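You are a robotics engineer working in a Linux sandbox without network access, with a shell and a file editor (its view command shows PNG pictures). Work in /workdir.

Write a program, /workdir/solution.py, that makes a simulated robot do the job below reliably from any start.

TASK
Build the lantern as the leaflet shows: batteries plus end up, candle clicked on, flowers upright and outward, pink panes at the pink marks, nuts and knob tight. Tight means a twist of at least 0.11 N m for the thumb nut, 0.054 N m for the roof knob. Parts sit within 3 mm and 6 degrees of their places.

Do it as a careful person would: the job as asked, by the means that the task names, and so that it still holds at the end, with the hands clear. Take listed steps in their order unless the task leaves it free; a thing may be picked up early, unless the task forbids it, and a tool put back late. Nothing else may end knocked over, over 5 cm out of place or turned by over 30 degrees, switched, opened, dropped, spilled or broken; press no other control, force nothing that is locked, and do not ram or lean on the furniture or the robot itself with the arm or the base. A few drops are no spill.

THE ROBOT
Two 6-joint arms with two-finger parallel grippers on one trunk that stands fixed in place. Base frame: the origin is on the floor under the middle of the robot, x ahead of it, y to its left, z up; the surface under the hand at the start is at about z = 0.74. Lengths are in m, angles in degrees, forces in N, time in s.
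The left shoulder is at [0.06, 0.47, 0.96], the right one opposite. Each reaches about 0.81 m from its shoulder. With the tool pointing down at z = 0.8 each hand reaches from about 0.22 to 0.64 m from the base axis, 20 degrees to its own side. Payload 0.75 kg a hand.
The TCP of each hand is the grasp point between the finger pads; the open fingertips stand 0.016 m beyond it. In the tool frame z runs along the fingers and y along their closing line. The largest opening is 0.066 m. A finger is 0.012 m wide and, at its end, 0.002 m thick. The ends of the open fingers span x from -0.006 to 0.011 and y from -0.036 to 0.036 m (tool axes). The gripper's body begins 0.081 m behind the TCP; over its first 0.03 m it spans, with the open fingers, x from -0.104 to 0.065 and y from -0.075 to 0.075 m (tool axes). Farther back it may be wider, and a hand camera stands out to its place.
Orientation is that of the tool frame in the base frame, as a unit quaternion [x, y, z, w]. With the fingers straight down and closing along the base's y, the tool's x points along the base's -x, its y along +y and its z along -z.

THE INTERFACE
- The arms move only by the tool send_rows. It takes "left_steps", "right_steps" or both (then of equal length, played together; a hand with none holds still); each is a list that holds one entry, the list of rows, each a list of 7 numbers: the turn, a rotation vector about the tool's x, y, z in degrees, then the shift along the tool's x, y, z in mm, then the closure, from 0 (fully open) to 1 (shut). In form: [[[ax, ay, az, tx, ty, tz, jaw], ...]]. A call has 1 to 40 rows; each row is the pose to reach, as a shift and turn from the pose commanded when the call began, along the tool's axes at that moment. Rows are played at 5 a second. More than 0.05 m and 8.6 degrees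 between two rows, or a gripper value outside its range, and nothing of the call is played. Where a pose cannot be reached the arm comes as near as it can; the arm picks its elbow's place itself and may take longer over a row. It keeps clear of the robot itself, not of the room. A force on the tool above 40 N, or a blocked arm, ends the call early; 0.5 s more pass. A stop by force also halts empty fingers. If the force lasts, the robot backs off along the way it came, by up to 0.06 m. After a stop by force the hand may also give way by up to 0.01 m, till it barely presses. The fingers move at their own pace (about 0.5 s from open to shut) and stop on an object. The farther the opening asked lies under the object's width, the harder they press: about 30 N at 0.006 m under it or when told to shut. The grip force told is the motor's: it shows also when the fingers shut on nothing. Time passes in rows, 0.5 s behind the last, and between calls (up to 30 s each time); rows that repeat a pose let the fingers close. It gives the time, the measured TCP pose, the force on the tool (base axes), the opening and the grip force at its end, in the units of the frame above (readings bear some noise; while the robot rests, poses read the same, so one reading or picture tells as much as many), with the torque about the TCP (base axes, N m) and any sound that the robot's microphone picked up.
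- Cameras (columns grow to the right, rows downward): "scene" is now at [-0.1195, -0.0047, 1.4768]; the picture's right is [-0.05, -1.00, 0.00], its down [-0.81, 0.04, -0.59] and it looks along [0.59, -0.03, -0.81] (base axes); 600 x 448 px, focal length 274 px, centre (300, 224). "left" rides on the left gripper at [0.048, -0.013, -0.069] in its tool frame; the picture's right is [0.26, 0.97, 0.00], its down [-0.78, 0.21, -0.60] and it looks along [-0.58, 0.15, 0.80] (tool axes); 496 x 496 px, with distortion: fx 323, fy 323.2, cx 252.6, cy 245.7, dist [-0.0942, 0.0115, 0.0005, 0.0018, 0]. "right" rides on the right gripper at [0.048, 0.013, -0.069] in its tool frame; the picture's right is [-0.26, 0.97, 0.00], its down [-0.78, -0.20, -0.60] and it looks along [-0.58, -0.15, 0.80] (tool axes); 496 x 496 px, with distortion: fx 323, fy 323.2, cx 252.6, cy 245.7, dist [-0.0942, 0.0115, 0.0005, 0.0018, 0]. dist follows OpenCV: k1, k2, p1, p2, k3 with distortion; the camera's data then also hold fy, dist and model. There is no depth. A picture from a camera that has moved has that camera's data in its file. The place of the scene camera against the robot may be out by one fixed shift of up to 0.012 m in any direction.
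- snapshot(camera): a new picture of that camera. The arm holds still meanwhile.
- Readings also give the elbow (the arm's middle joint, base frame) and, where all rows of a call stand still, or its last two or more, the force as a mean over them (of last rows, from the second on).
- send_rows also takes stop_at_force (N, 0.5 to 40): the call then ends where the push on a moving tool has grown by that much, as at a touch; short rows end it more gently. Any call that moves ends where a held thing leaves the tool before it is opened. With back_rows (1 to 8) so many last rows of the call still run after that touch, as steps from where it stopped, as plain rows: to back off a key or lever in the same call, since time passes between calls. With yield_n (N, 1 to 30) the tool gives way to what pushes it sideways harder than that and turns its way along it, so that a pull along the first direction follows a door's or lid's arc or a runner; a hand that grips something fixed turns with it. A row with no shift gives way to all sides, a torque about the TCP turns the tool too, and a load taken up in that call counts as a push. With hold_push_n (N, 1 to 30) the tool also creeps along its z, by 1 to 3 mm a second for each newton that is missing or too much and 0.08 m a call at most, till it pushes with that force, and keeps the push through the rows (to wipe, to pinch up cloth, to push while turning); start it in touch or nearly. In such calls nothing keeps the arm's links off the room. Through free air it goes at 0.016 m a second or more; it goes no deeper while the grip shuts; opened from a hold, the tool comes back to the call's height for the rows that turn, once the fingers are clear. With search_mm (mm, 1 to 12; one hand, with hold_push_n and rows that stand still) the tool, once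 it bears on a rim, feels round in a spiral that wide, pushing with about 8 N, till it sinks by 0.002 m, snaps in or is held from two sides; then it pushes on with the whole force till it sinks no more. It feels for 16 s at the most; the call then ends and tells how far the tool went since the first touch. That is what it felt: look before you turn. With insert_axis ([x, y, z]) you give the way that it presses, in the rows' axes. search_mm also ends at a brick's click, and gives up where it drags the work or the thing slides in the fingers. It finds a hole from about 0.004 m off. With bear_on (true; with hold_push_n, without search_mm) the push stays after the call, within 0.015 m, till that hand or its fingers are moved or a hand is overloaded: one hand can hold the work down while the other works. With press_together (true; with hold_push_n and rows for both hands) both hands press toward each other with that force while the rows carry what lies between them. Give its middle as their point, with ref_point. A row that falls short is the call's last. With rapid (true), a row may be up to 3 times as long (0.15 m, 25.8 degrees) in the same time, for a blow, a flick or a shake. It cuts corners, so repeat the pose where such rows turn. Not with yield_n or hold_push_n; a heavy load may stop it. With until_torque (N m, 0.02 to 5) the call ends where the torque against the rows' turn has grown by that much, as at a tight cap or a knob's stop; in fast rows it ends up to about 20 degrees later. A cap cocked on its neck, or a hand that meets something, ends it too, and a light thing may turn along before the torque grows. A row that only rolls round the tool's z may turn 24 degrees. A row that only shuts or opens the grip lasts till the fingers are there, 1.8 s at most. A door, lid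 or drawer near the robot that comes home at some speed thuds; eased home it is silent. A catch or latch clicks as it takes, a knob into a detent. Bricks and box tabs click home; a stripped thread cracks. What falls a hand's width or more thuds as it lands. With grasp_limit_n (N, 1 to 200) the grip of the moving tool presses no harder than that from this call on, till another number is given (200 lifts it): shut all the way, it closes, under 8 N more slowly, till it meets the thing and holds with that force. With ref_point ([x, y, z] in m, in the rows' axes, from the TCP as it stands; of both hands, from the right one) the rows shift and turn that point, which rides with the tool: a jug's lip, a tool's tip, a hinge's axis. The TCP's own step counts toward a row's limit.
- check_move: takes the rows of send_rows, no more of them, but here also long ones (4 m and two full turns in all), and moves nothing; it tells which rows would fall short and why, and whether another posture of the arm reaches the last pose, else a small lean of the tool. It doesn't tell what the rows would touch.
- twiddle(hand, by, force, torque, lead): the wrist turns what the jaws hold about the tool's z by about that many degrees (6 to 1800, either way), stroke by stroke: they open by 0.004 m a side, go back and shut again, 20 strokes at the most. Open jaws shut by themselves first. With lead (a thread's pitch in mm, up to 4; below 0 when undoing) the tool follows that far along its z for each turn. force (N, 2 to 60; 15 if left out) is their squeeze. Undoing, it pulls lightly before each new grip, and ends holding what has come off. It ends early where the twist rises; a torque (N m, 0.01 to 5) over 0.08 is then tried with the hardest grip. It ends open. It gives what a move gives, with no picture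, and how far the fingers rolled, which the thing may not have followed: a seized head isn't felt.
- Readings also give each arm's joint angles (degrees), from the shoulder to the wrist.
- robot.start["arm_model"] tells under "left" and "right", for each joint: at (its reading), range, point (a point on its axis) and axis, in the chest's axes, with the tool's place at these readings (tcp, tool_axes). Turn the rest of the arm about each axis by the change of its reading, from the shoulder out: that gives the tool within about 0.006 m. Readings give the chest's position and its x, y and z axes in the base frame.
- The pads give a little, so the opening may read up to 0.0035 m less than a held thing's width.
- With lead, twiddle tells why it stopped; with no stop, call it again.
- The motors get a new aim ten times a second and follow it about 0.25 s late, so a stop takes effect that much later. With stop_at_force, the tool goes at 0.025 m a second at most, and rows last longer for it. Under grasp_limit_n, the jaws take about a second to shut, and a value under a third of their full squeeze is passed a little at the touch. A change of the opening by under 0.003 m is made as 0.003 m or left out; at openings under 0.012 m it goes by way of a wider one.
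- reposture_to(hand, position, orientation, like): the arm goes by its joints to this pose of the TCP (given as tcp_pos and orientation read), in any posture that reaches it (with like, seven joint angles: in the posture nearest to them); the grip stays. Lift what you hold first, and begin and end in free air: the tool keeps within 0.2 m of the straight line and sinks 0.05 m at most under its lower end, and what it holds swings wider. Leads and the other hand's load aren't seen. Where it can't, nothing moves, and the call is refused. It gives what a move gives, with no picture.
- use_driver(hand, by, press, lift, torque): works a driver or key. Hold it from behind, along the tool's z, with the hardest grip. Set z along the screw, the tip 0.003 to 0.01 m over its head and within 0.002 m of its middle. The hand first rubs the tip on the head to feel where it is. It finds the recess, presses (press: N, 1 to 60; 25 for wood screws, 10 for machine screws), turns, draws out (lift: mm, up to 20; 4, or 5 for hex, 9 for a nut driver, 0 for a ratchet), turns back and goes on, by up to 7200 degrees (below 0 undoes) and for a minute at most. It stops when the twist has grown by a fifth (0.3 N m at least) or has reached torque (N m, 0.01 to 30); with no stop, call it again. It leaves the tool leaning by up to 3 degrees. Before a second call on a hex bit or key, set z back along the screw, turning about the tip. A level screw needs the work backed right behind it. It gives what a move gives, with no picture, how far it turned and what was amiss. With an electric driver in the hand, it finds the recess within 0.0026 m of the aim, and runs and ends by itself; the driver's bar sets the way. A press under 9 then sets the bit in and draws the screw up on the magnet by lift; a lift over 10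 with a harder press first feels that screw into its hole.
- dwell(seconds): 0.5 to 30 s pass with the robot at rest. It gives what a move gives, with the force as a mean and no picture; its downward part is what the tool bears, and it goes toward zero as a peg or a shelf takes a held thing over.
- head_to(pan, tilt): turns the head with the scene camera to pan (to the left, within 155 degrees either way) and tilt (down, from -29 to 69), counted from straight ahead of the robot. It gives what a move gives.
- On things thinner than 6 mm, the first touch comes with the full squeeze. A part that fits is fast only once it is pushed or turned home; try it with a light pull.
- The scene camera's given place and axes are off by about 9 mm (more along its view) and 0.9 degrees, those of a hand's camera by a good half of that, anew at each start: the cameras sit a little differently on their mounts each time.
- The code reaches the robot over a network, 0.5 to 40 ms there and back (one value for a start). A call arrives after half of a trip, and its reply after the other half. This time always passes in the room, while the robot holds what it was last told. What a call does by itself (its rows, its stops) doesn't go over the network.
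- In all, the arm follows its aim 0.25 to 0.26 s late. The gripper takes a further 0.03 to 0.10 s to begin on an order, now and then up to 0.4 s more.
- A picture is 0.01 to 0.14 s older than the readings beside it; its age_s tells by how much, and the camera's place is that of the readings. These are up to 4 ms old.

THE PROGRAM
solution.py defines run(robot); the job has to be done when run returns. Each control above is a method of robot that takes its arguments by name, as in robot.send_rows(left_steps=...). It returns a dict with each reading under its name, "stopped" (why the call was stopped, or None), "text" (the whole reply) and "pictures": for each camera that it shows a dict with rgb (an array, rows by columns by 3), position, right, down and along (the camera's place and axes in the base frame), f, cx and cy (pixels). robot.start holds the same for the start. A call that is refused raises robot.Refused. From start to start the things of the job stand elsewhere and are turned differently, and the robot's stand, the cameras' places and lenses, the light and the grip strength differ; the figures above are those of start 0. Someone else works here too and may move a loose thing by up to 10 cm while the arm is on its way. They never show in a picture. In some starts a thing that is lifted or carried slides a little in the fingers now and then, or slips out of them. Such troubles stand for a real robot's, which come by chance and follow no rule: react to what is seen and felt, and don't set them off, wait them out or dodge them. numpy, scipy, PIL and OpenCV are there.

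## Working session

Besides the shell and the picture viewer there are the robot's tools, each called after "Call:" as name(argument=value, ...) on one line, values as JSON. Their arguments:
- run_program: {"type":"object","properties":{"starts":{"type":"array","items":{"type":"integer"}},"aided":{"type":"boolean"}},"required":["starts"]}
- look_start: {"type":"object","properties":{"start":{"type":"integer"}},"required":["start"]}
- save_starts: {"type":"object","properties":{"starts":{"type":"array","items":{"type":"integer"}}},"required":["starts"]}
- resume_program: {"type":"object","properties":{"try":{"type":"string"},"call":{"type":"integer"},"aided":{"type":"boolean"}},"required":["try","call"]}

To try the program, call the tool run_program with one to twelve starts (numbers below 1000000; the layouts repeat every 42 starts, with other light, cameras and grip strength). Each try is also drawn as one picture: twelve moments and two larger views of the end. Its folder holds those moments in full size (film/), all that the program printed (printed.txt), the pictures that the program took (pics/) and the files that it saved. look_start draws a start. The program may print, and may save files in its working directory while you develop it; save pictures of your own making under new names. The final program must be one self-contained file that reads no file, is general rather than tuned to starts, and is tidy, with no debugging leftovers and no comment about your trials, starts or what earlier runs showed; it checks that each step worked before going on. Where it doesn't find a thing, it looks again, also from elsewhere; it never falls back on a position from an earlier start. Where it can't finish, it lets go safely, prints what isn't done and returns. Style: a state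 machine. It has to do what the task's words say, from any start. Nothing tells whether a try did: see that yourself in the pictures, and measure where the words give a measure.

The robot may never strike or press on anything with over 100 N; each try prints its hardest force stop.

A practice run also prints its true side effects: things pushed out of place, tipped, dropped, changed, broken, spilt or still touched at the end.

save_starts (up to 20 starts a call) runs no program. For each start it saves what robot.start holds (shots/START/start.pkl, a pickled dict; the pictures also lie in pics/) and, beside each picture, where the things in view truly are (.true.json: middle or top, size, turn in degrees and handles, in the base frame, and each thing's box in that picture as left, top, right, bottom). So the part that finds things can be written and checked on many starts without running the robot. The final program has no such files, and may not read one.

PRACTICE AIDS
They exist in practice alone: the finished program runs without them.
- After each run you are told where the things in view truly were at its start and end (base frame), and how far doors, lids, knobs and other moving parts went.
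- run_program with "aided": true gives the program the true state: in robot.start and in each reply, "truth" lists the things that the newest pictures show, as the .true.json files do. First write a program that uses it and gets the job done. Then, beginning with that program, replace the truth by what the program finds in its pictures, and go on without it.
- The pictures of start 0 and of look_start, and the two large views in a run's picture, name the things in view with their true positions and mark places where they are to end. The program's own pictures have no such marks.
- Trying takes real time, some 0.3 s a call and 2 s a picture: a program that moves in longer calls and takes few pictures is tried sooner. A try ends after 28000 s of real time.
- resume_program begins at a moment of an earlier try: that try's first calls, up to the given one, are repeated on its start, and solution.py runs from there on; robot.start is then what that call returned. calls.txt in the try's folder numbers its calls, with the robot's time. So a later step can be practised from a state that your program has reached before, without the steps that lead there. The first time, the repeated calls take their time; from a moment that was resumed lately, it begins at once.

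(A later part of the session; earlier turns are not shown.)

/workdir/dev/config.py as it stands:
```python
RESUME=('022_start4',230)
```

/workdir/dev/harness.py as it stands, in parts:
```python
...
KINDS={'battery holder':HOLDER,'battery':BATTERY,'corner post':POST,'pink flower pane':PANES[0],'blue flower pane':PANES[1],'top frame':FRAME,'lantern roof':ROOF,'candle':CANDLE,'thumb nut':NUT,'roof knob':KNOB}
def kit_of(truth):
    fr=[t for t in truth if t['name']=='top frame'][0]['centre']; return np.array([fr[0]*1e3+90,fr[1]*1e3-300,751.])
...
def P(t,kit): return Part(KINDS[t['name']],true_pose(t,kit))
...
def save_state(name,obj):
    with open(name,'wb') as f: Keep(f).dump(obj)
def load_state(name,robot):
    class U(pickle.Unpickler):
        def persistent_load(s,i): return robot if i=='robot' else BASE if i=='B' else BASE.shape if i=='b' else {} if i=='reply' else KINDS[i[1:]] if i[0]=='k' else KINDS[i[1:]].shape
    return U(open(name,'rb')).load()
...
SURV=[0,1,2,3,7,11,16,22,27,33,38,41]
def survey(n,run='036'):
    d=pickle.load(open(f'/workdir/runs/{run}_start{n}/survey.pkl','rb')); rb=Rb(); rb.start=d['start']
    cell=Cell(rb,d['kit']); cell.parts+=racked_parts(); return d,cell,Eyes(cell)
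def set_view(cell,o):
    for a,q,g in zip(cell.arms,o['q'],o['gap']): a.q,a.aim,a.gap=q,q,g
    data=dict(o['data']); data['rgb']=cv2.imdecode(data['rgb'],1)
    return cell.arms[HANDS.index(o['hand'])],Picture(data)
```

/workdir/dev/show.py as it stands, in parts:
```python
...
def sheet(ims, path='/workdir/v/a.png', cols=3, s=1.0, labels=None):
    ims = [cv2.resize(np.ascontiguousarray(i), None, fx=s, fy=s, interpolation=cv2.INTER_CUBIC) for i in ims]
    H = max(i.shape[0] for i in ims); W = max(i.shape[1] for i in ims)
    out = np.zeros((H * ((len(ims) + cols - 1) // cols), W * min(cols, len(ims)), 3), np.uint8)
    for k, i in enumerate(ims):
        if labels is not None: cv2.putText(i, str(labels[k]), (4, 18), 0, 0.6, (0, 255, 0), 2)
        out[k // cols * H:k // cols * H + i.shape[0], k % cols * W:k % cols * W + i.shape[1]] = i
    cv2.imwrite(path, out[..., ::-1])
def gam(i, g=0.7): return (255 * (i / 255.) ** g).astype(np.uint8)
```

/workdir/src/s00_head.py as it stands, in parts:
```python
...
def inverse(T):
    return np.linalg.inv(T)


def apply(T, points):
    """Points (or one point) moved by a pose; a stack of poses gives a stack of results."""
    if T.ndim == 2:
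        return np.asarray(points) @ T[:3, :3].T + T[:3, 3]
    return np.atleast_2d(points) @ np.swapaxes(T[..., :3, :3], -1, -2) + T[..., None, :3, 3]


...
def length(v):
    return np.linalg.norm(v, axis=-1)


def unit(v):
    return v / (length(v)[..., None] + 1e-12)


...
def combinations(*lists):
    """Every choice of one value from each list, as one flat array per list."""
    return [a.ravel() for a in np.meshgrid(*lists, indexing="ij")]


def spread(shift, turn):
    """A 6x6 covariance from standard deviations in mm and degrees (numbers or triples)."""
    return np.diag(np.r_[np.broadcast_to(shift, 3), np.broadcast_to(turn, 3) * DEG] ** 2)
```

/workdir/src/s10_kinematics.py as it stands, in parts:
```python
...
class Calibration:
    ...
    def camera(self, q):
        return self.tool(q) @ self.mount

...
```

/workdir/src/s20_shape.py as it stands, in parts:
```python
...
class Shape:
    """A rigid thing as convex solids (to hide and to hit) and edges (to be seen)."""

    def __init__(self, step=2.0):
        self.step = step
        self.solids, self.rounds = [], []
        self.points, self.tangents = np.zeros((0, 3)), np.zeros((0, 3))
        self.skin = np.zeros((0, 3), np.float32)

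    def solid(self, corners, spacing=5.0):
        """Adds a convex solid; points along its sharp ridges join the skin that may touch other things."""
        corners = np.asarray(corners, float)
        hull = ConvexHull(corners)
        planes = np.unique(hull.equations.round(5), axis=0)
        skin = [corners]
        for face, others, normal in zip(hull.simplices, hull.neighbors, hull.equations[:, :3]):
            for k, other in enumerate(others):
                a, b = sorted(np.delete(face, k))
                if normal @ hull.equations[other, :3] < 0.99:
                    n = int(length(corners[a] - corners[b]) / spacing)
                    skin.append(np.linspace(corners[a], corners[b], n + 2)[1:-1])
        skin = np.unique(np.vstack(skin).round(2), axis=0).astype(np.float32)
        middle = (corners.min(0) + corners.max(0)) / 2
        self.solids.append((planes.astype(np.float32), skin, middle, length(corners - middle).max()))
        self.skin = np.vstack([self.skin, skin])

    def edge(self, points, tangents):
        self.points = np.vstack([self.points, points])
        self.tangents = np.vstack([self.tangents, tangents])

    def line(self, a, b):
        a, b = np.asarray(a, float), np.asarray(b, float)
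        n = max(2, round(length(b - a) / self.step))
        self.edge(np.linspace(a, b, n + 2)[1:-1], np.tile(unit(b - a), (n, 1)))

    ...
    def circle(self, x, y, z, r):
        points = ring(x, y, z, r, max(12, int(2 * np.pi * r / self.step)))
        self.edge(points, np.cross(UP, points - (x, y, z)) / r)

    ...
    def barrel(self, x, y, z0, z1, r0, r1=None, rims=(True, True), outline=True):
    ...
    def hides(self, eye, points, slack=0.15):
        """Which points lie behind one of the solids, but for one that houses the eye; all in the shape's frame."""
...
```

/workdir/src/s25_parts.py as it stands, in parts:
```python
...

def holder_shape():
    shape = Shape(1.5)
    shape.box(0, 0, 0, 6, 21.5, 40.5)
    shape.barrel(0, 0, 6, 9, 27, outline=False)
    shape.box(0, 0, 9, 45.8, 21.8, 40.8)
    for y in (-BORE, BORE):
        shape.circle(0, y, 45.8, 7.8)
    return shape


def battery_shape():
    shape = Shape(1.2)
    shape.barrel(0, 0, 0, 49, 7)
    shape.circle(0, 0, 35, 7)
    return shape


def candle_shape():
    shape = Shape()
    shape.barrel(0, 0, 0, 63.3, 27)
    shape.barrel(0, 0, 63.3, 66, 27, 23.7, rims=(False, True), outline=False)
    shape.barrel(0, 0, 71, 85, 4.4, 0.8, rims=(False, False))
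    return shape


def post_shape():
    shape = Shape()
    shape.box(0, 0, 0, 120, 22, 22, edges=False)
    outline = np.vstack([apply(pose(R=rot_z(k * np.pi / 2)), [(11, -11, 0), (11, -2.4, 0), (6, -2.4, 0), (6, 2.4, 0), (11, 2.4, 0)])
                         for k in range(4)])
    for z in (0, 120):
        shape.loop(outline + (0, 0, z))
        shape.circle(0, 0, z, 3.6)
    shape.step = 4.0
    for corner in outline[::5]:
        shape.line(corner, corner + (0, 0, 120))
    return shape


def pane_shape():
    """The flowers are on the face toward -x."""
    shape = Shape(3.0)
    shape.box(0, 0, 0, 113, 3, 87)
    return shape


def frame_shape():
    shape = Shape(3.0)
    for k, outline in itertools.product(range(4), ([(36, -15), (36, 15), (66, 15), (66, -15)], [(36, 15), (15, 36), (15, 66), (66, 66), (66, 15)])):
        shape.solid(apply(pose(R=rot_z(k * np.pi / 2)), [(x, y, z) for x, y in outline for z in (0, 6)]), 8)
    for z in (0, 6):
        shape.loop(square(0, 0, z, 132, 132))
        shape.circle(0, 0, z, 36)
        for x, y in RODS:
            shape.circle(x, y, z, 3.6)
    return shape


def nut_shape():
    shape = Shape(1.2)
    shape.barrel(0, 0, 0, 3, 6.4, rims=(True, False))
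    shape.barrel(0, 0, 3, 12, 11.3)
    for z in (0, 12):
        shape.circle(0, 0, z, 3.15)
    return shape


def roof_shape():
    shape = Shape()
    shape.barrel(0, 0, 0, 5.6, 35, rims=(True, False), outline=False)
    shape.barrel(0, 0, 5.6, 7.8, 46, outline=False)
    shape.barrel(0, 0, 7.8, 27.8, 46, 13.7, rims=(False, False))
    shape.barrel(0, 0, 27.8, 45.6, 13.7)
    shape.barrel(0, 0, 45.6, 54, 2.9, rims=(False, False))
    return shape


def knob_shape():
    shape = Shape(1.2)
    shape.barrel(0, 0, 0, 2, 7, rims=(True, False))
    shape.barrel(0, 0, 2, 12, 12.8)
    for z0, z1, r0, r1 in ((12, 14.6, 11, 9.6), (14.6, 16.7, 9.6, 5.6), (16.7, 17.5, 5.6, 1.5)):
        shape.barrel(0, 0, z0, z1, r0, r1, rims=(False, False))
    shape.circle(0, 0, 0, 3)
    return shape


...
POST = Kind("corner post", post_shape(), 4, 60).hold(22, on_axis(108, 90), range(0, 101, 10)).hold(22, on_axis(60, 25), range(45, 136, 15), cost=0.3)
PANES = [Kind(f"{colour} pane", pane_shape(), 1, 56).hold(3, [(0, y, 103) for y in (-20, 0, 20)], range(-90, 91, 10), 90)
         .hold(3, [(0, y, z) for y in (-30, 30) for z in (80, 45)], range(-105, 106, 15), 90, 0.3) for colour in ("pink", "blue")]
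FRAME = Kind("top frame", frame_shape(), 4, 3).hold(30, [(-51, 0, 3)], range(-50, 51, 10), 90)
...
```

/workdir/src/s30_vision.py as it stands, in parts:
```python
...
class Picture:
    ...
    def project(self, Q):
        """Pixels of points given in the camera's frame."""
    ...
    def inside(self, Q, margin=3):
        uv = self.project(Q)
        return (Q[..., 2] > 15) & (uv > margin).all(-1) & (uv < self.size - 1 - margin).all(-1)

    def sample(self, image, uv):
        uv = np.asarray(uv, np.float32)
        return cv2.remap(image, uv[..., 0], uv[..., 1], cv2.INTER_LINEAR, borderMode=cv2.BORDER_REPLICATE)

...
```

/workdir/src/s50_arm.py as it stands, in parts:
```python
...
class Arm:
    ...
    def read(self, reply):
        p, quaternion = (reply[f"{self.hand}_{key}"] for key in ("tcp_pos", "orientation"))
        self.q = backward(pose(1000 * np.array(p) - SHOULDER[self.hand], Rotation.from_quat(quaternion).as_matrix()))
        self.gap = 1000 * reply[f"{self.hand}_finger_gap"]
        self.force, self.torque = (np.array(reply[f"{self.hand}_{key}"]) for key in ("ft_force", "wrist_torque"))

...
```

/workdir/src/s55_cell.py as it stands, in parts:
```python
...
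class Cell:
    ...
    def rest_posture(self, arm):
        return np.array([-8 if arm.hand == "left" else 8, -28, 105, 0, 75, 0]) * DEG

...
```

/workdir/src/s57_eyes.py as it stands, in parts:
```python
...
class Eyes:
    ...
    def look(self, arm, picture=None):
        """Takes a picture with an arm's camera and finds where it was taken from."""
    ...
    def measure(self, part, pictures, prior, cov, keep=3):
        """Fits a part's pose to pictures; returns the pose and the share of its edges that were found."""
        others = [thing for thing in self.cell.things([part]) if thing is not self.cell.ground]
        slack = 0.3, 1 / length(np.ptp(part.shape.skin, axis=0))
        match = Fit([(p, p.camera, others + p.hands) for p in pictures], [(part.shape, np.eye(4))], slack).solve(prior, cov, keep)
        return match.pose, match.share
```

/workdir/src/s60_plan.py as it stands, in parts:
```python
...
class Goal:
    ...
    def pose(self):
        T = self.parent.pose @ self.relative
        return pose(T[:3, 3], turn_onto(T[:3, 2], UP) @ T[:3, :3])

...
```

```bash
cd /workdir; cat dev/harness.py dev/sol_seq2.py solution.py dev/show.py
```

```text
import sys; sys.path.insert(0,'/workdir/src')
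from s70_skills import *
import pickle,time
np.set_printoptions(precision=2,suppress=True,linewidth=200)
KINDS={'battery holder':HOLDER,'battery':BATTERY,'corner post':POST,'pink flower pane':PANES[0],'blue flower pane':PANES[1],'top frame':FRAME,'lantern roof':ROOF,'candle':CANDLE,'thumb nut':NUT,'roof knob':KNOB}
def kit_of(truth):
    fr=[t for t in truth if t['name']=='top frame'][0]['centre']; return np.array([fr[0]*1e3+90,fr[1]*1e3-300,751.])
def true_pose(t,kit):
    R=rot_z(t['yaw']*DEG+np.pi/2)
    if t['tilt']>60: R=R@rot_y(np.pi/2)
    return pose(np.array(t['centre'])*1e3-kit-R[:,2]*t['size'][2]*500,R)
def P(t,kit): return Part(KINDS[t['name']],true_pose(t,kit))
from show import sheet,gam
def overlay(p,C,group,hide=(),s=2,col=(255,0,0),im=None,g=0.65,rad=12):
    if im is None: im=cv2.resize(gam(p.rgb,g),None,fx=s,fy=s,interpolation=cv2.INTER_CUBIC)
    for shape,T in group:
        Pts,D=Fit([(p,C,list(hide))],[(shape,np.eye(4))]).visible(T,3000)[0]
        for u in p.project(apply(inverse(C)@T,Pts)): cv2.circle(im,tuple(np.int32((u*s+(s-1)/2)*16)),rad,col,-1,16,4)
    return im
import json
def shot(n):
    st=pickle.load(open(f'/workdir/shots/{n}/start.pkl','rb')); T={}
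    for c in('scene','left','right'):
        for t in json.load(open(f'/workdir/shots/{n}/pics/000_{c}.true.json'))['things']: T[t['name'],tuple(t['centre'])]=t
    return st,list(T.values())
class Rb: pass
class Proxy:
    """Counts and logs the calls."""
    def __init__(s,robot,n=0): s.r,s.n,s.start,s.Refused,s.truth,s.log=robot,n,robot.start,robot.Refused,{},[]
    def __getattr__(s,name):
        f=getattr(s.r,name)
        def g(**k):
            r=f(**k); s.n+=1
            if r.get('truth'): s.truth=r['truth']
            if name=='check_move':
                if 'short' in r['text']: print('   ?? call',s.n,r['text'][:10],r['text'][r['text'].find('(row'):][:90])
            elif name!='snapshot':
                s.log.append((s.n,name,{a:b for a,b in r.items() if a not in('pictures','truth')},k))
                if r.get('stopped'): print('   !! call',s.n,'stopped:',r['stopped'])
                for l in r['text'].split('\n'):
                    if 'out of reach' in l or 'sound' in l.lower() or 'heard' in l.lower(): print('   !! call',s.n,l)
            return r
        return g
class Keep(pickle.Pickler):
    def persistent_id(s,o):
        if isinstance(o,Proxy): return 'robot'
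        for n,k in KINDS.items():
            if o is k: return 'k'+n
            if o is k.shape: return 's'+n
        if o is BASE: return 'B'
        if o is BASE.shape: return 'b'
        if isinstance(o,dict) and 'pictures' in o: return 'reply'
def save_state(name,obj):
    with open(name,'wb') as f: Keep(f).dump(obj)
def load_state(name,robot):
    class U(pickle.Unpickler):
        def persistent_load(s,i): return robot if i=='robot' else BASE if i=='B' else BASE.shape if i=='b' else {} if i=='reply' else KINDS[i[1:]] if i[0]=='k' else KINDS[i[1:]].shape
    return U(open(name,'rb')).load()
COUNT=[0]
def dump_fit(pictures,T,part,tag):
    """Saves crops of the pictures with the fitted outline."""
    ims=[]
    for p in pictures:
        Q=apply(inverse(p.camera),apply(T,part.kind.middle)); uv=p.project(Q); r=min(260,max(35,length(part.shape.skin-part.kind.middle).max()*1.3)*p.focal[0]/max(Q[2],20)); px=400; s=px/(2*r)
        uv=np.clip(uv,min(r,248),max(496-r,248))
        M=np.array([[s,0,px/2-s*uv[0]],[0,s,px/2-s*uv[1]]]); im=cv2.warpAffine(gam(p.rgb,.6),M,(px,px),flags=cv2.INTER_CUBIC)
        Pts,D=Fit([(p,p.camera,p.hands)],[(part.shape,np.eye(4))]).visible(T,500)[0]
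        for u in p.project(apply(inverse(p.camera)@T,Pts)): cv2.circle(im,tuple(np.int32((M@[*u,1])*16)),12,(255,0,0),-1,16,4)
        cv2.putText(im,f'{COUNT[0]} {tag}',(4,16),0,.5,(0,255,0),1); ims.append(im)
    cv2.imwrite(f'fit{COUNT[0]:03d}.jpg',np.hstack(ims)[...,::-1]); COUNT[0]+=1
def instrument():
    """Saves the state before every look, and an overlay of every fit."""
    look,measure=Eyes.look,Eyes.measure
    def look2(self,arm,picture=None):
        picture=picture or self.cell.snapshot(arm.hand)
        d=dict(rgb=cv2.imencode('.png',picture.rgb)[1],f=picture.focal[0],fy=picture.focal[1],cx=picture.centre[0],cy=picture.centre[1],dist=picture.dist,position=picture.told[:3,3]/1000,right=picture.told[:3,0],down=picture.told[:3,1],along=picture.told[:3,2])
        save_state(f'look{self.cell.robot.n:04d}{arm.hand[0]}.pkl',(self,arm,d))
        return look(self,arm,picture)
    def measure2(self,part,pictures,*a,**k):
        T,s=measure(self,part,pictures,*a,**k); dump_fit(pictures,T,part,f'{s:.2f} c{self.cell.robot.n}'); return T,s
    Eyes.look,Eyes.measure=look2,measure2
import glob
def rundir(r): return sorted(glob.glob(f'/workdir/runs/{r}*'))[-1]
def load_look(run,n):
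    eyes,arm,d=load_state(glob.glob(f'{rundir(run)}/look{n:04d}?.pkl')[0],None); d['rgb']=cv2.imdecode(d['rgb'],1); return eyes,arm,Picture(d)
def fitdims(make,x,views,T,cov,steps=(.7,.3,.15),slack=(0.3,0)):
    x=np.array(x,float); vs=[(p,p.camera,getattr(p,'hide',[])) for p in views]; T0=T
    def score(x,T):
        m=Fit(vs,[(make(*x),np.eye(4))],slack).refine(T,T0,cov,(2,1.6,1.6)); return m.share,m.pose,m.shares
    T=Fit(vs,[(make(*x),np.eye(4))],slack).solve(T,cov,8).pose
    best,T,sh=score(x,T)
    for st in steps:
        for rep in range(3):
            better=False
            for i in range(len(x)):
                for d in(st,-st,2*st,-2*st):
                    y=x.copy(); y[i]+=d; s,T2,s2=score(y,T)
                    if s>best+1e-4: best,x,T,sh=s,y,T2,s2; better=True; break
            if not better: break
    print('dims',x.round(2),'share',sh,'pose',T[:3,3],T[:3,2]); return x,T
def crops(views,shape,T,half,px=500,g=.7,mid=(0,0,8),dots=True):
    ims=[]
    for p in views:
        Q=apply(inverse(p.camera),apply(T,mid)); uv=p.project(Q); r=half*p.focal[0]/Q[2]; s=px/2/r
        M=np.array([[s,0,px/2-s*uv[0]],[0,s,px/2-s*uv[1]]]); im=cv2.warpAffine(gam(p.rgb,g),M,(px,px),flags=cv2.INTER_CUBIC)
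        Pts,D=Fit([(p,p.camera,getattr(p,'hide',[]))],[(shape,np.eye(4))]).visible(T,3000)[0]
        for u in p.project(apply(inverse(p.camera)@T,Pts)) if dots else (): cv2.circle(im,tuple(np.int32((M@[*u,1])*16)),14,(255,0,0),-1,16,4)
        ims.append(im)
    return ims
SURV=[0,1,2,3,7,11,16,22,27,33,38,41]
def survey(n,run='036'):
    d=pickle.load(open(f'/workdir/runs/{run}_start{n}/survey.pkl','rb')); rb=Rb(); rb.start=d['start']
    cell=Cell(rb,d['kit']); cell.parts+=racked_parts(); return d,cell,Eyes(cell)
def set_view(cell,o):
    for a,q,g in zip(cell.arms,o['q'],o['gap']): a.q,a.aim,a.gap=q,q,g
    data=dict(o['data']); data['rgb']=cv2.imdecode(data['rgb'],1)
    return cell.arms[HANDS.index(o['hand'])],Picture(data)
import sys; sys.path.insert(0, '/workdir/dev')
from harness import *
from config import *
def jobs(cell):
    B=cell.base; one=lambda k:[p for p in cell.parts if p.kind is k][0]
    J=[Goal(HOLDER,B,pose((0,0,POCKET)),6)]+[Goal(BATTERY,one(HOLDER),pose((0,y,9.4)),36.4,24) for y in(-BORE,BORE)]+[Goal(CANDLE,one(HOLDER),pose((0,0,9.3)),50)]
    J+=[Goal(POST,B,pose((x,y,POCKET)),ROD_TOP-POCKET) for x,y in RODS]
    J+=[Goal(PANES[k%2],B,pose(rot_z(k*np.pi/2)@(-50,0,DECK),rot_z(k*np.pi/2)),114,12,hover=28) for k in(2,1,3,0)]
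    J+=[Goal(FRAME,B,pose((0,0,POCKET+120)),17)]
    return J
def run(robot):
    robot=Proxy(robot,RESUME[1] if RESUME else 0)
    instrument()
    if RESUME:
        cell,eyes,J,kit=load_state(f'/workdir/runs/{RESUME[0]}/ck{RESUME[1]}.pkl',robot)
        J=jobs(cell)[-len(J):]
    else:
        kit=kit_of(robot.start['truth']); cell=Cell(robot,pose(kit+[4,-5,0])); cell.parts+=[P(t,kit) for t in robot.start['truth']]; eyes=Eyes(cell)
        for a in cell.arms: eyes.look(a,Picture(robot.start['pictures'][a.hand]))
        for a in cell.arms: a.repose(cell.rest_posture(a))
        for a in cell.arms:
            avoid=[]
            for e in (70,45,35):
                p=eyes.watch(a,(-30,0,30.),eyes.base_marks(),e,avoid,distances=(260,300)); avoid.append((0,0,30)-p.camera[:3,3]); note('cal',a.hand,p.shares)
            cell.park(a)
        J=jobs(cell)
    pl=Planner(cell); sk=Skills(cell,eyes,pl)
    try:
      while J:
        save_state(f'ck{robot.n}.pkl',(cell,eyes,J,kit))
        goal=J.pop(0); kind=goal.kind
        part=min([p for p in cell.parts if p.kind is kind and not p.built],key=lambda p:p.pose[0,3])
        while not part.built:
            state,x=pl.first_step(part,goal); note(kind.name,state,'call',robot.n,'fit',COUNT[0],pl.chain[0])
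            if state=='pick': sk.pick(part,x)
            elif state=='hand_over': sk.hand_over(part,*x)
            else:
                sk.place(part,goal,x)
                if kind is CANDLE: sk.click(x.arm)
                sk.release(x); part.built=True; part.pose=goal.pose
                pics=[eyes.look(a) for a in cell.arms[::1 if x.arm.hand=='right' else -1]]
                part.pose,s=eyes.measure(part,pics,goal.pose,spread((1,1,3),1.5)); note('  seated',s,show(offset(part.pose,goal.pose)),'base',show(offset(cell.base.pose,np.eye(4)))[[0,1,5]])
                note('  truth',[(np.array(t['centre'])*1e3-kit,t['tilt']) for t in robot.truth if KINDS.get(t['name']) is kind and length(np.array(t['centre'])*1e3-kit-part.middle)<15])
      save_state(f'ck{robot.n}.pkl',(cell,eyes,J,kit))
    finally: pickle.dump(robot.log,open('log.pkl','wb'))
import sys; sys.path.insert(0, '/workdir/dev')
from harness import *
def find_kit(picture):
    group = [(racks_shape(), np.eye(4)), (BASE.shape, np.eye(4))] + [(part.shape, part.pose) for part in racked_parts()]
    fit = Fit([(picture, picture.told, [])], group)
    m=max((fit.solve(pose((x,y,751)),spread((25,25,6),(.7,.7,1.5)),4) for x in (440,520) for y in (-90,-10,70)),key=lambda m:m.share)
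    return pose(np.r_[m.pose[:2,3],751],rot_z(rot_log(m.pose[:3,:3])[2]))
def run(robot):
    robot=Proxy(robot); truth={(t['name'],tuple(t['centre'])):t for t in robot.start['truth']}
    kit=find_kit(Picture(robot.start['pictures']['scene']))
    cell=Cell(robot,kit); cell.parts+=racked_parts(); eyes=Eyes(cell); out=[]
    look=Eyes.look
    def look2(self,arm,picture=None):
        p=look(self,arm,picture); truth.update({(t['name'],tuple(t['centre'])):t for t in robot.truth or []})
        out.append(dict(hand=arm.hand,q=[a.q for a in cell.arms],gap=[a.gap for a in cell.arms],camera=p.camera,shares=p.shares,data=dict(rgb=cv2.imencode('.png',p.rgb)[1],f=p.focal[0],fy=p.focal[1],cx=p.centre[0],cy=p.centre[1],dist=p.dist,position=p.told[:3,3]/1000,right=p.told[:3,0],down=p.told[:3,1],along=p.told[:3,2])))
        return p
    Eyes.look=look2
    try:
        for a in cell.arms: eyes.look(a,Picture(robot.start['pictures'][a.hand]))
        for a in cell.arms: a.repose(cell.rest_posture(a))
        scene=robot.snapshot(camera='scene')['pictures']['scene']
        fog=Shape(); fog.solid(cuboid((-300,220),(-500,480),(0,100)),1e3); cell.fixed.append((fog,np.eye(4)))
        lid=Part(NUT,np.eye(4)); lid.shape=fog; cell.fixed.pop(); 
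        for a,s in zip(cell.arms,(1,-1)):
            avoid=[]
            for e in (70,50):
                p=eyes.watch(a,(-30,0,30.),eyes.base_marks(),e,avoid,distances=(280,320),reserved=[(fog,np.eye(4))]); avoid.append((0,0,30)-p.camera[:3,3])
            for x,y in ((-150,100),(-150,320),(100,320),(110,110)):
                c=np.array([x,s*y,0.])
                eyes.watch(a,c,square(*c,200,200),85,distances=(320,),reserved=[(fog,np.eye(4))])
            cell.park(a)
    finally:
        pickle.dump(dict(kit=kit,out=out,truth=list(truth.values()),scene=scene,start={k:v for k,v in robot.start.items() if k!='pictures'}),open('survey.pkl','wb'))
    print(' '.join('%s/%s'%tuple('-' if o['shares'][k] is None else int(100*o['shares'][k]) for k in (True,False)) for o in out))
import pickle, cv2, numpy as np, sys
def sheet(ims, path='/workdir/v/a.png', cols=3, s=1.0, labels=None):
    ims = [cv2.resize(np.ascontiguousarray(i), None, fx=s, fy=s, interpolation=cv2.INTER_CUBIC) for i in ims]
    H = max(i.shape[0] for i in ims); W = max(i.shape[1] for i in ims)
    out = np.zeros((H * ((len(ims) + cols - 1) // cols), W * min(cols, len(ims)), 3), np.uint8)
    for k, i in enumerate(ims):
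        if labels is not None: cv2.putText(i, str(labels[k]), (4, 18), 0, 0.6, (0, 255, 0), 2)
        out[k // cols * H:k // cols * H + i.shape[0], k % cols * W:k % cols * W + i.shape[1]] = i
    cv2.imwrite(path, out[..., ::-1])
def gam(i, g=0.7): return (255 * (i / 255.) ** g).astype(np.uint8)
```

```bash
cd /workdir/dev; cat > prep.py <<'EOF'
# calibrates the survey pictures once and caches them
from harness import *
for n in SURV:
    t=time.time()
    d,cell,eyes=survey(n); pics=[]
    for o in d['out'][2:]:
        arm,p=set_view(cell,o); eyes.look(arm,p); p.maps={}
        pics.append((o,p.camera,p.hands,p.shares))
    save_state(f'/workdir/v/surv{n}.pkl',(d,cell,eyes,pics))
    print(n,round(time.time()-t,1),[{k[0]:v and int(100*v) for k,v in s.items()} for *_,s in pics][:3])
EOF
python prep.py
cat >> harness.py <<'EOF'
def surv(n):
    d,cell,eyes,pics=load_state(f'/workdir/v/surv{n}.pkl',None); out=[]
    for o,C,hands,shares in pics:
        arm,p=set_view(cell,o); p.camera,p.hands,p.shares=C,hands,shares; out.append(p)
    for a in cell.arms: a.q=a.aim=cell.rest_posture(a)
    kit=kit_of(d['truth']); return d,cell,eyes,out,[P(t,kit) for t in d['truth'] if t['name'] in KINDS]
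EOF
python - <<'EOF'
import sys; sys.path.insert(0,'/workdir/dev')
from harness import *
d,cell,eyes,pics,parts=surv(7)
sheet([gam(p.rgb,.8) for p in pics],cols=4,s=0.9,labels=range(12))
print([(p.kind.name,p.pose[:3,3].round(0),p.pose[2,2].round(2)) for p in parts])
EOF
```

```text
0 3.5 [{'k': 63, 'r': 67, 'b': 64}, {'k': 63, 'r': 70, 'b': 66}, {'k': 61, 'r': 64, 'b': 66}]
1 3.5 [{'k': 65, 'r': 68, 'b': 66}, {'k': 62, 'r': 69, 'b': 65}, {'k': 61, 'r': 56, 'b': 64}]
2 3.4 [{'k': 66, 'r': 71, 'b': 67}, {'k': 66, 'r': 72, 'b': 68}, {'k': 64, 'r': 58, 'b': 64}]
3 3.8 [{'k': 36}, {'k': 71, 'r': 75, 'b': 74}, {'k': 63, 'r': 68, 'b': 69}]
7 3.2 [{'k': 69, 'r': 74, 'b': 71}, {'k': 70, 'r': 79, 'b': 72}, {'k': 67, 'r': 71, 'b': 66}]
11 3.3 [{'k': 66, 'r': 70, 'b': 68}, {'k': 65, 'r': 71, 'b': 67}, {'k': 60, 'r': 62, 'b': 61}]
16 3.3 [{'k': 69, 'r': 77, 'b': 71}, {'k': 69, 'r': 79, 'b': 71}, {'k': 65, 'r': 68, 'b': 64}]
22 3.2 [{'k': 61, 'r': 64, 'b': 62}, {'k': 61, 'r': 74, 'b': 63}, {'k': 61, 'r': 62, 'b': 62}]
27 3.5 [{'k': 56, 'r': 73, 'b': 59}, {'k': 54, 'r': 70, 'b': 57}, {'k': 61, 'r': 66, 'b': 56}]
33 3.2 [{'k': 72, 'r': 78, 'b': 73}, {'k': 72, 'r': 82, 'b': 75}, {'k': 70, 'r': 72, 'b': 67}]
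38 3.5 [{'k': 73, 'r': 77, 'b': 74}, {'k': 74, 'r': 76, 'b': 77}, {'k': 70, 'r': 60, 'b': 73}]
41 3.4 [{'k': 73, 'r': 82, 'b': 74}, {'k': 69, 'r': 77, 'b': 75}, {'k': 71, 'r': 73, 'b': 75}]
[('battery holder', array([ -58., -167.,    0.]), np.float64(1.0)), ('battery', array([ 18., 195.,   0.]), np.float64(1.0)), ('battery', array([-217., -291.,  -11.]), np.float64(1.0)), ('corner post', array([ 65., 150.,   0.]), np.float64(1.0)), ('corner post', array([ 65., 210.,   0.]), np.float64(1.0)), ('corner post', array([ 65., 270.,   0.]), np.float64(1.0)), ('corner post', array([ 65., 330.,   0.]), np.float64(1.0)), ('pink pane', array([  73., -180.,   -0.]), np.float64(1.0)), ('blue pane', array([  73., -310.,   -0.]), np.float64(1.0)), ('pink pane', array([   3., -180.,   -0.]), np.float64(1.0)), ('blue pane', array([   3., -310.,   -0.]), np.float64(1.0)), ('top frame', array([-90., 300.,  14.]), np.float64(1.0)), ('roof', array([-95., 155.,  -0.]), np.float64(1.0)), ('candle', array([ -75., -245.,   -0.]), np.float64(1.0)), ('thumb nut', array([-229., -113.,  -11.]), np.float64(1.0)), ('thumb nut', array([-200., -204.,    0.]), np.float64(1.0))]
```

View /workdir/v/a.png

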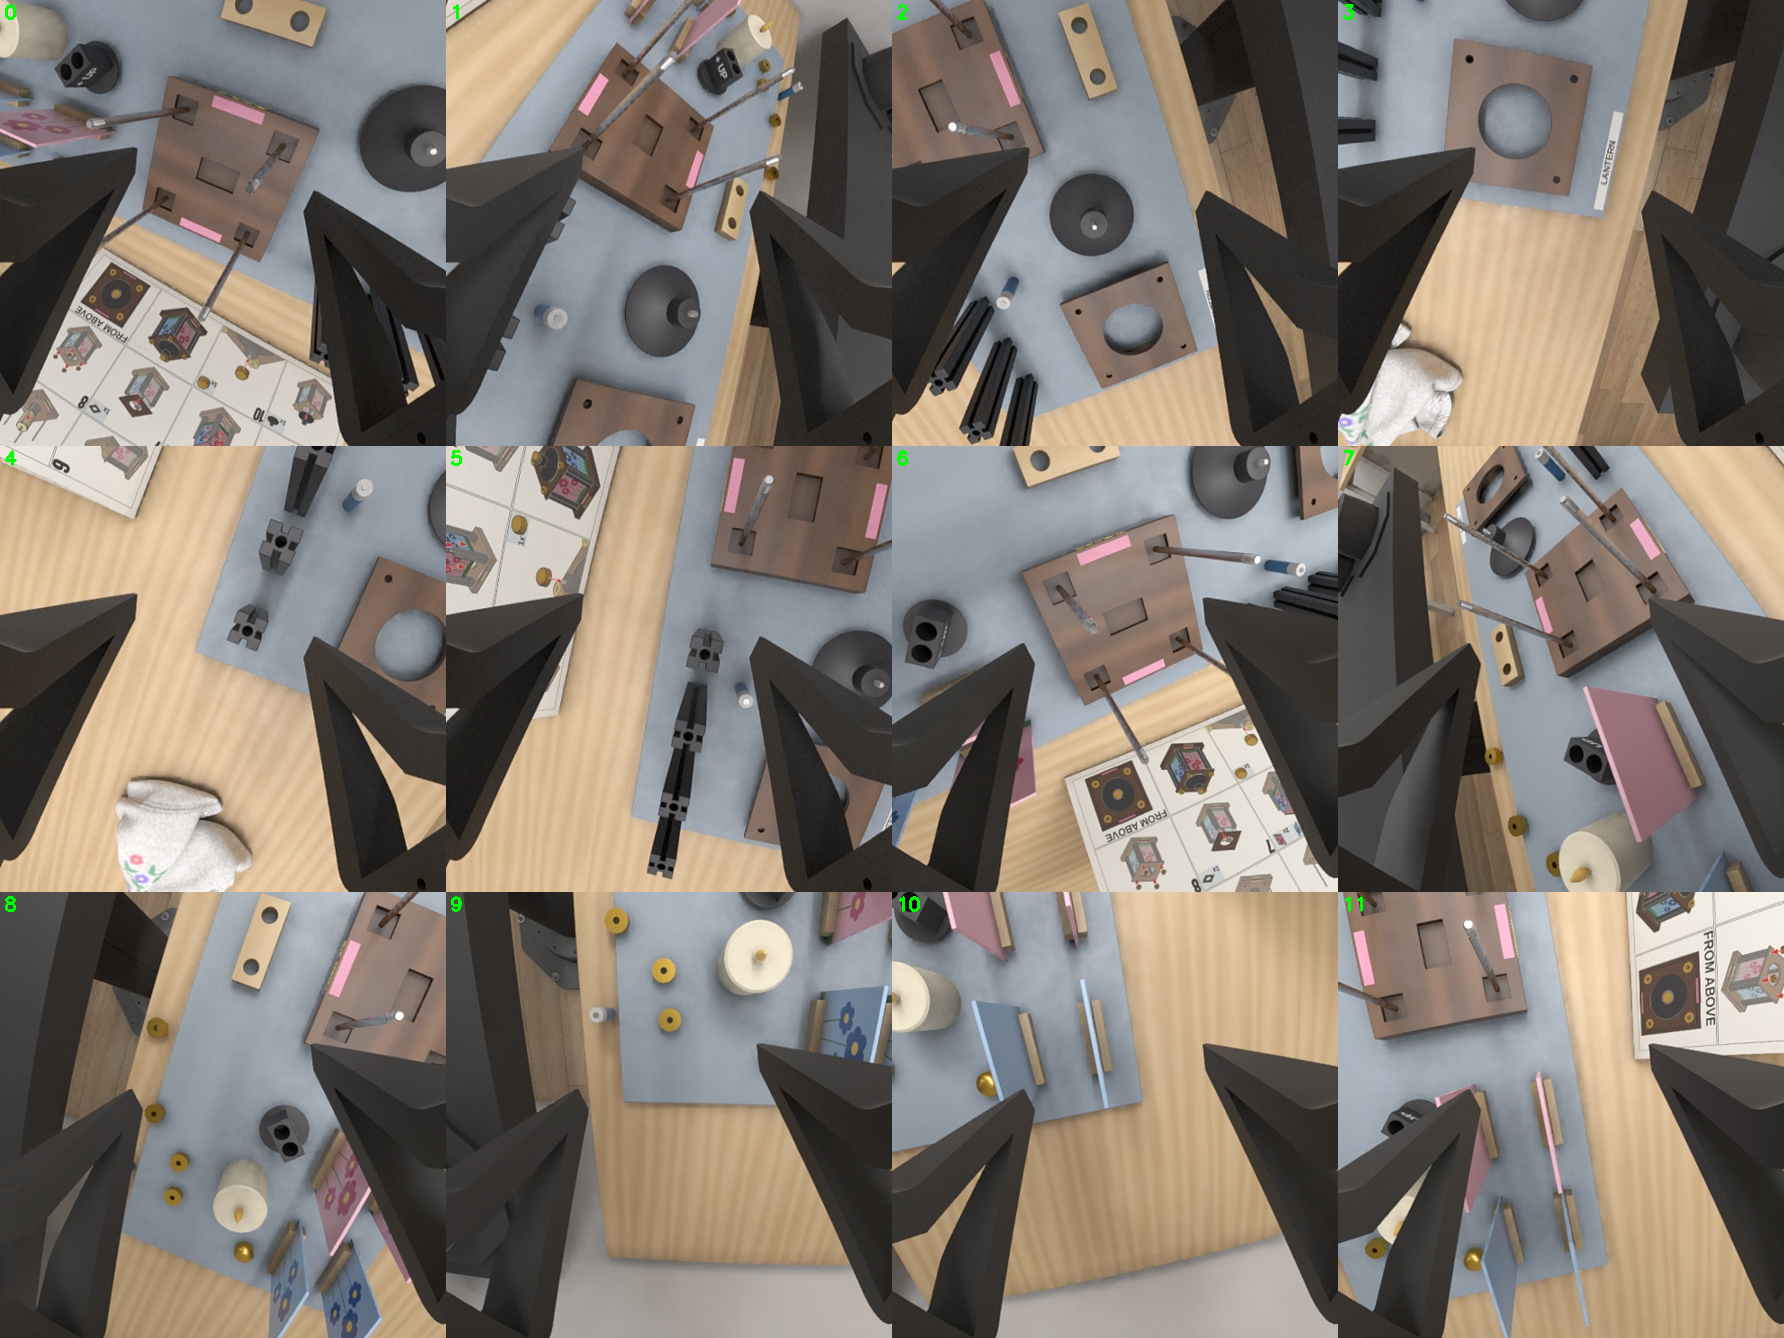

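```bash
cd /workdir; python - <<'EOF'
import re
s=open('src/s20_shape.py').read()
s=s.replace('''    """A rigid thing as convex solids (to hide and to hit) and edges (to be seen)."""

    def __init__(self, step=2.0):
        self.step = step
        self.solids, self.rounds = [], []
''','''    """A rigid thing as convex solids (to hide and to hit), and edges and coloured patches (to be seen)."""

    def __init__(self, step=2.0, colour=None):
        self.step, self.colour = step, colour
        self.solids, self.rounds, self.patches = [], [], []
''')
s=s.replace('''        self.skin = np.vstack([self.skin, skin])

''','''        self.skin = np.vstack([self.skin, skin])
        if self.colour:
            a, b, c = corners[hull.simplices].transpose(1, 0, 2)
            areas = length(np.cross(b - a, c - a))[:, None] * hull.equations[:, :3]
            self.patches.append((self.colour, (a + b + c) / 3, areas))

''')
open('src/s20_shape.py','w').write(s)
s=open('src/s25_parts.py').read()
s=s.replace('''def holder_shape():
    shape = Shape(1.5)''','''def holder_shape():
    shape = Shape(1.5, "dark")''')
s=s.replace('''    shape = Shape(1.2)
    shape.barrel(0, 0, 0, 49, 7)
    shape.circle(0, 0, 35, 7)
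''','''    shape = Shape(1.2, "navy")
    shape.barrel(0, 0, 0, 35, 7)
    shape.colour = "silver"
    shape.barrel(0, 0, 35, 49, 7, rims=(False, True))
''')
s=s.replace('''def candle_shape():
    shape = Shape()''','''def candle_shape():
    shape = Shape(2.0, "cream")''')
s=s.replace('''    shape.barrel(0, 0, 71, 85, 4.4''','''    shape.colour = None
    shape.barrel(0, 0, 71, 85, 4.4''')
s=s.replace('''def post_shape():
    shape = Shape()''','''def post_shape():
    shape = Shape(2.0, "dark")''')
s=s.replace('''def pane_shape():
    """The flowers are on the face toward -x."""
    shape = Shape(3.0)''','''def pane_shape(colour):
    """The flowers are on the face toward -x."""
    shape = Shape(3.0, colour)''')
s=s.replace('pane_shape(), 1, 56','pane_shape(colour), 1, 56')
s=s.replace('''def frame_shape():
    shape = Shape(3.0)''','''def frame_shape():
    shape = Shape(3.0, "brown")''')
s=s.replace('''def nut_shape():
    shape = Shape(1.2)''','''def nut_shape():
    shape = Shape(1.2, "brass")''')
s=s.replace('''def roof_shape():
    shape = Shape()''','''def roof_shape():
    shape = Shape(2.0, "dark")''')
s=s.replace('''    shape.barrel(0, 0, 27.8, 45.6, 13.7)
    shape.barrel(0, 0, 45.6, 54''','''    shape.barrel(0, 0, 27.8, 46, 13.7)
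    shape.barrel(0, 0, 46, 54''')
s=s.replace('''def knob_shape():
    shape = Shape(1.2)''','''def knob_shape():
    shape = Shape(1.2, "brass")''')
s=re.sub(r'NECK = .*\n','',s)
open('src/s25_parts.py','w').write(s)
EOF
cd dev; python prep.py >/dev/null; cat > colours.py <<'EOF'
from harness import *
import collections
S=collections.defaultdict(list)
def free(p,cell,pts,parts,without=()):
    eye=p.camera[:3,3]; ok=p.inside(apply(inverse(p.camera),pts),8)
    for shape,T in [t for t in cell.fixed if t is not cell.ground]+[(q.shape,q.pose) for q in parts if q not in without]+p.hands:
        ok&=~shape.hides(apply(inverse(T),eye),apply(inverse(T),pts),-1.5)
    return ok
for n in SURV:
    d,cell,eyes,pics,parts=surv(n)
    loose=[q for q in parts if q.kind not in (POST,FRAME,*PANES)]
    cell.parts+=loose
    good=[]
    for q in cell.parts[1:]:
        q.pose,s=eyes.measure(q,pics,q.pose,spread((1.5,1.5,1),1.5))
        if s>.5: good.append(q)
    print(n,[(q.kind.name,q in good) for q in loose if q not in good])
    x,y=combinations(np.arange(-190,110,12.),np.arange(-380,380,12.)); mat=np.c_[x,y,0*x]
    x,y=combinations(np.arange(-225,200,12.),np.arange(-480,440,12.)); k=(x>135)|(x<-215)|(abs(y)>410); tab=np.c_[x,y,0*x-11][k]
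    for i,p in enumerate(pics):
        col=lambda pts:p.sample(p.smooth,p.project(apply(inverse(p.camera),pts))[:,None])[:,0]
        ok=free(p,cell,mat,cell.parts)
        if ok.sum()<30: continue
        white=np.median(col(mat[ok]),0); S['white'].append(np.r_[white,n,i][None])
        S['mat'].append(np.log((col(mat[ok])+4)/(white+4)))
        ok=free(p,cell,tab,cell.parts)
        if ok.any(): S['table'].append(np.log((col(tab[ok])+4)/(white+4)))
        for q in good:
            for c,pts,ar in q.shape.patches:
                eye=apply(inverse(q.pose),p.camera[:3,3]); f=np.sum(unit(ar)*unit(eye-pts),1)>.3
                f&=~q.shape.hides(eye,pts); W=apply(q.pose,pts); f&=free(p,cell,W,cell.parts,[q])
                if f.any(): S[c+'/'+q.kind.name].append(np.log((col(W[f])+4)/(white+4)))
S={k:np.vstack(v) for k,v in S.items()}; pickle.dump(S,open('/workdir/v/col.pkl','wb'))
EOF
python colours.py; cat > colplot.py <<'EOF'
from harness import *
S=pickle.load(open('/workdir/v/col.pkl','rb')); W=S.pop('white'); print(W[::6])
ims=[]
for k,v in S.items():
    im=np.full((400,440,3),255,np.uint8); L=v.mean(1); a=v[:,0]-v[:,2]; b=v[:,1]-(v[:,0]+v[:,2])/2
    for l,x,y in list(zip(L,a,b))[::max(1,len(L)//2500)]:
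        cv2.circle(im,(int(140+100*x),int(70-60*l)),1,(255,0,0),-1); cv2.circle(im,(int(140+100*x),int(330-120*y)),1,(0,0,255),-1)
    cv2.line(im,(140,0),(140,400),(0,0,0)); cv2.line(im,(240,0),(240,400),(180,180,180)); cv2.line(im,(0,70),(440,70),(0,0,0)); cv2.line(im,(0,130),(440,130),(180,180,180)); cv2.line(im,(0,330),(440,330),(0,0,0))
    ims.append(im); F=np.c_[L,a,b]; print(k,len(v),np.median(F,0),np.percentile(F,10,0),np.percentile(F,90,0))
sheet(ims,cols=4,labels=list(S))
EOF
python colplot.py
```

```text
0 [('battery holder', False), ('candle', False), ('battery', False)]
1 [('battery holder', False)]
2 [('battery', False), ('thumb nut', False)]
3 []
7 []
11 []
16 []
22 [('candle', False)]
27 [('battery holder', False), ('candle', False)]
33 [('thumb nut', False)]
38 []
41 [('battery holder', False), ('candle', False), ('thumb nut', False)]
[[106.19 112.56 123.1    0.     0.  ]
 [132.   141.94 155.01   0.     6.  ]
 [137.31 141.37 148.11   1.     0.  ]
 [155.66 162.98 170.35   1.     6.  ]
 [112.39 120.26 128.25   2.     0.  ]
 [143.62 146.82 149.84   2.     6.  ]
 [118.63 137.6  154.72   3.     0.  ]
 [139.61 145.02 155.01   3.     6.  ]
 [113.37 121.69 132.21   7.     0.  ]
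 [143.09 152.32 161.78   7.     6.  ]
 [122.24 130.57 138.7   11.     0.  ]
 [110.87 120.17 129.9   11.     6.  ]
 [123.05 127.9  135.54  16.     0.  ]
 [118.35 127.76 136.5   16.     6.  ]
 [126.22 133.32 142.71  22.     0.  ]
 [144.85 150.73 160.1   22.     6.  ]
 [109.28 120.84 135.76  27.     0.  ]
 [136.11 149.21 163.39  27.     6.  ]
 [115.94 121.45 129.36  33.     0.  ]
 [117.4  127.43 135.22  33.     6.  ]
 [112.88 119.75 132.96  38.     0.  ]
 [132.18 147.17 167.15  38.     6.  ]
 [129.26 146.15 161.18  41.     0.  ]
 [121.52 133.31 145.8   41.     6.  ]]
mat 48321 [-0.  0. -0.] [-0.25 -0.02 -0.01] [0.12 0.02 0.01]
table 21463 [0.1  0.59 0.05] [-0.11  0.51  0.03] [0.28 0.65 0.06]
pink/pink pane 258 [-0.    0.31 -0.16] [-0.68  0.24 -0.2 ] [ 0.39  0.4  -0.03]
dark/roof 2764 [-0.89  0.11 -0.02] [-1.35  0.07 -0.04] [-0.29  0.16 -0.  ]
navy/battery 365 [-0.85 -0.51  0.03] [-1.11 -0.74 -0.01] [-0.36 -0.02  0.08]
silver/battery 769 [0.01 0.17 0.  ] [-0.34  0.11 -0.  ] [0.3  0.26 0.01]
dark/corner post 410 [-1.2   0.12 -0.02] [-1.58  0.03 -0.03] [-0.46  0.22 -0.  ]
blue/blue pane 244 [ 0.05 -0.15  0.01] [-0.33 -0.22 -0.01] [ 0.34 -0.05  0.02]
brass/thumb nut 1204 [-0.79  1.28  0.33] [-1.12  0.77  0.15] [-0.26  1.56  0.41]
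brown/top frame 1399 [-0.43  0.47 -0.03] [-1.32  0.36 -0.04] [-0.28  0.55 -0.02]
cream/candle 1462 [0.3  0.32 0.04] [-0.2   0.29  0.03] [0.42 0.35 0.04]
dark/battery holder 517 [-1.25  0.09 -0.02] [-1.9   0.01 -0.04] [-0.84  0.15 -0.  ]
```

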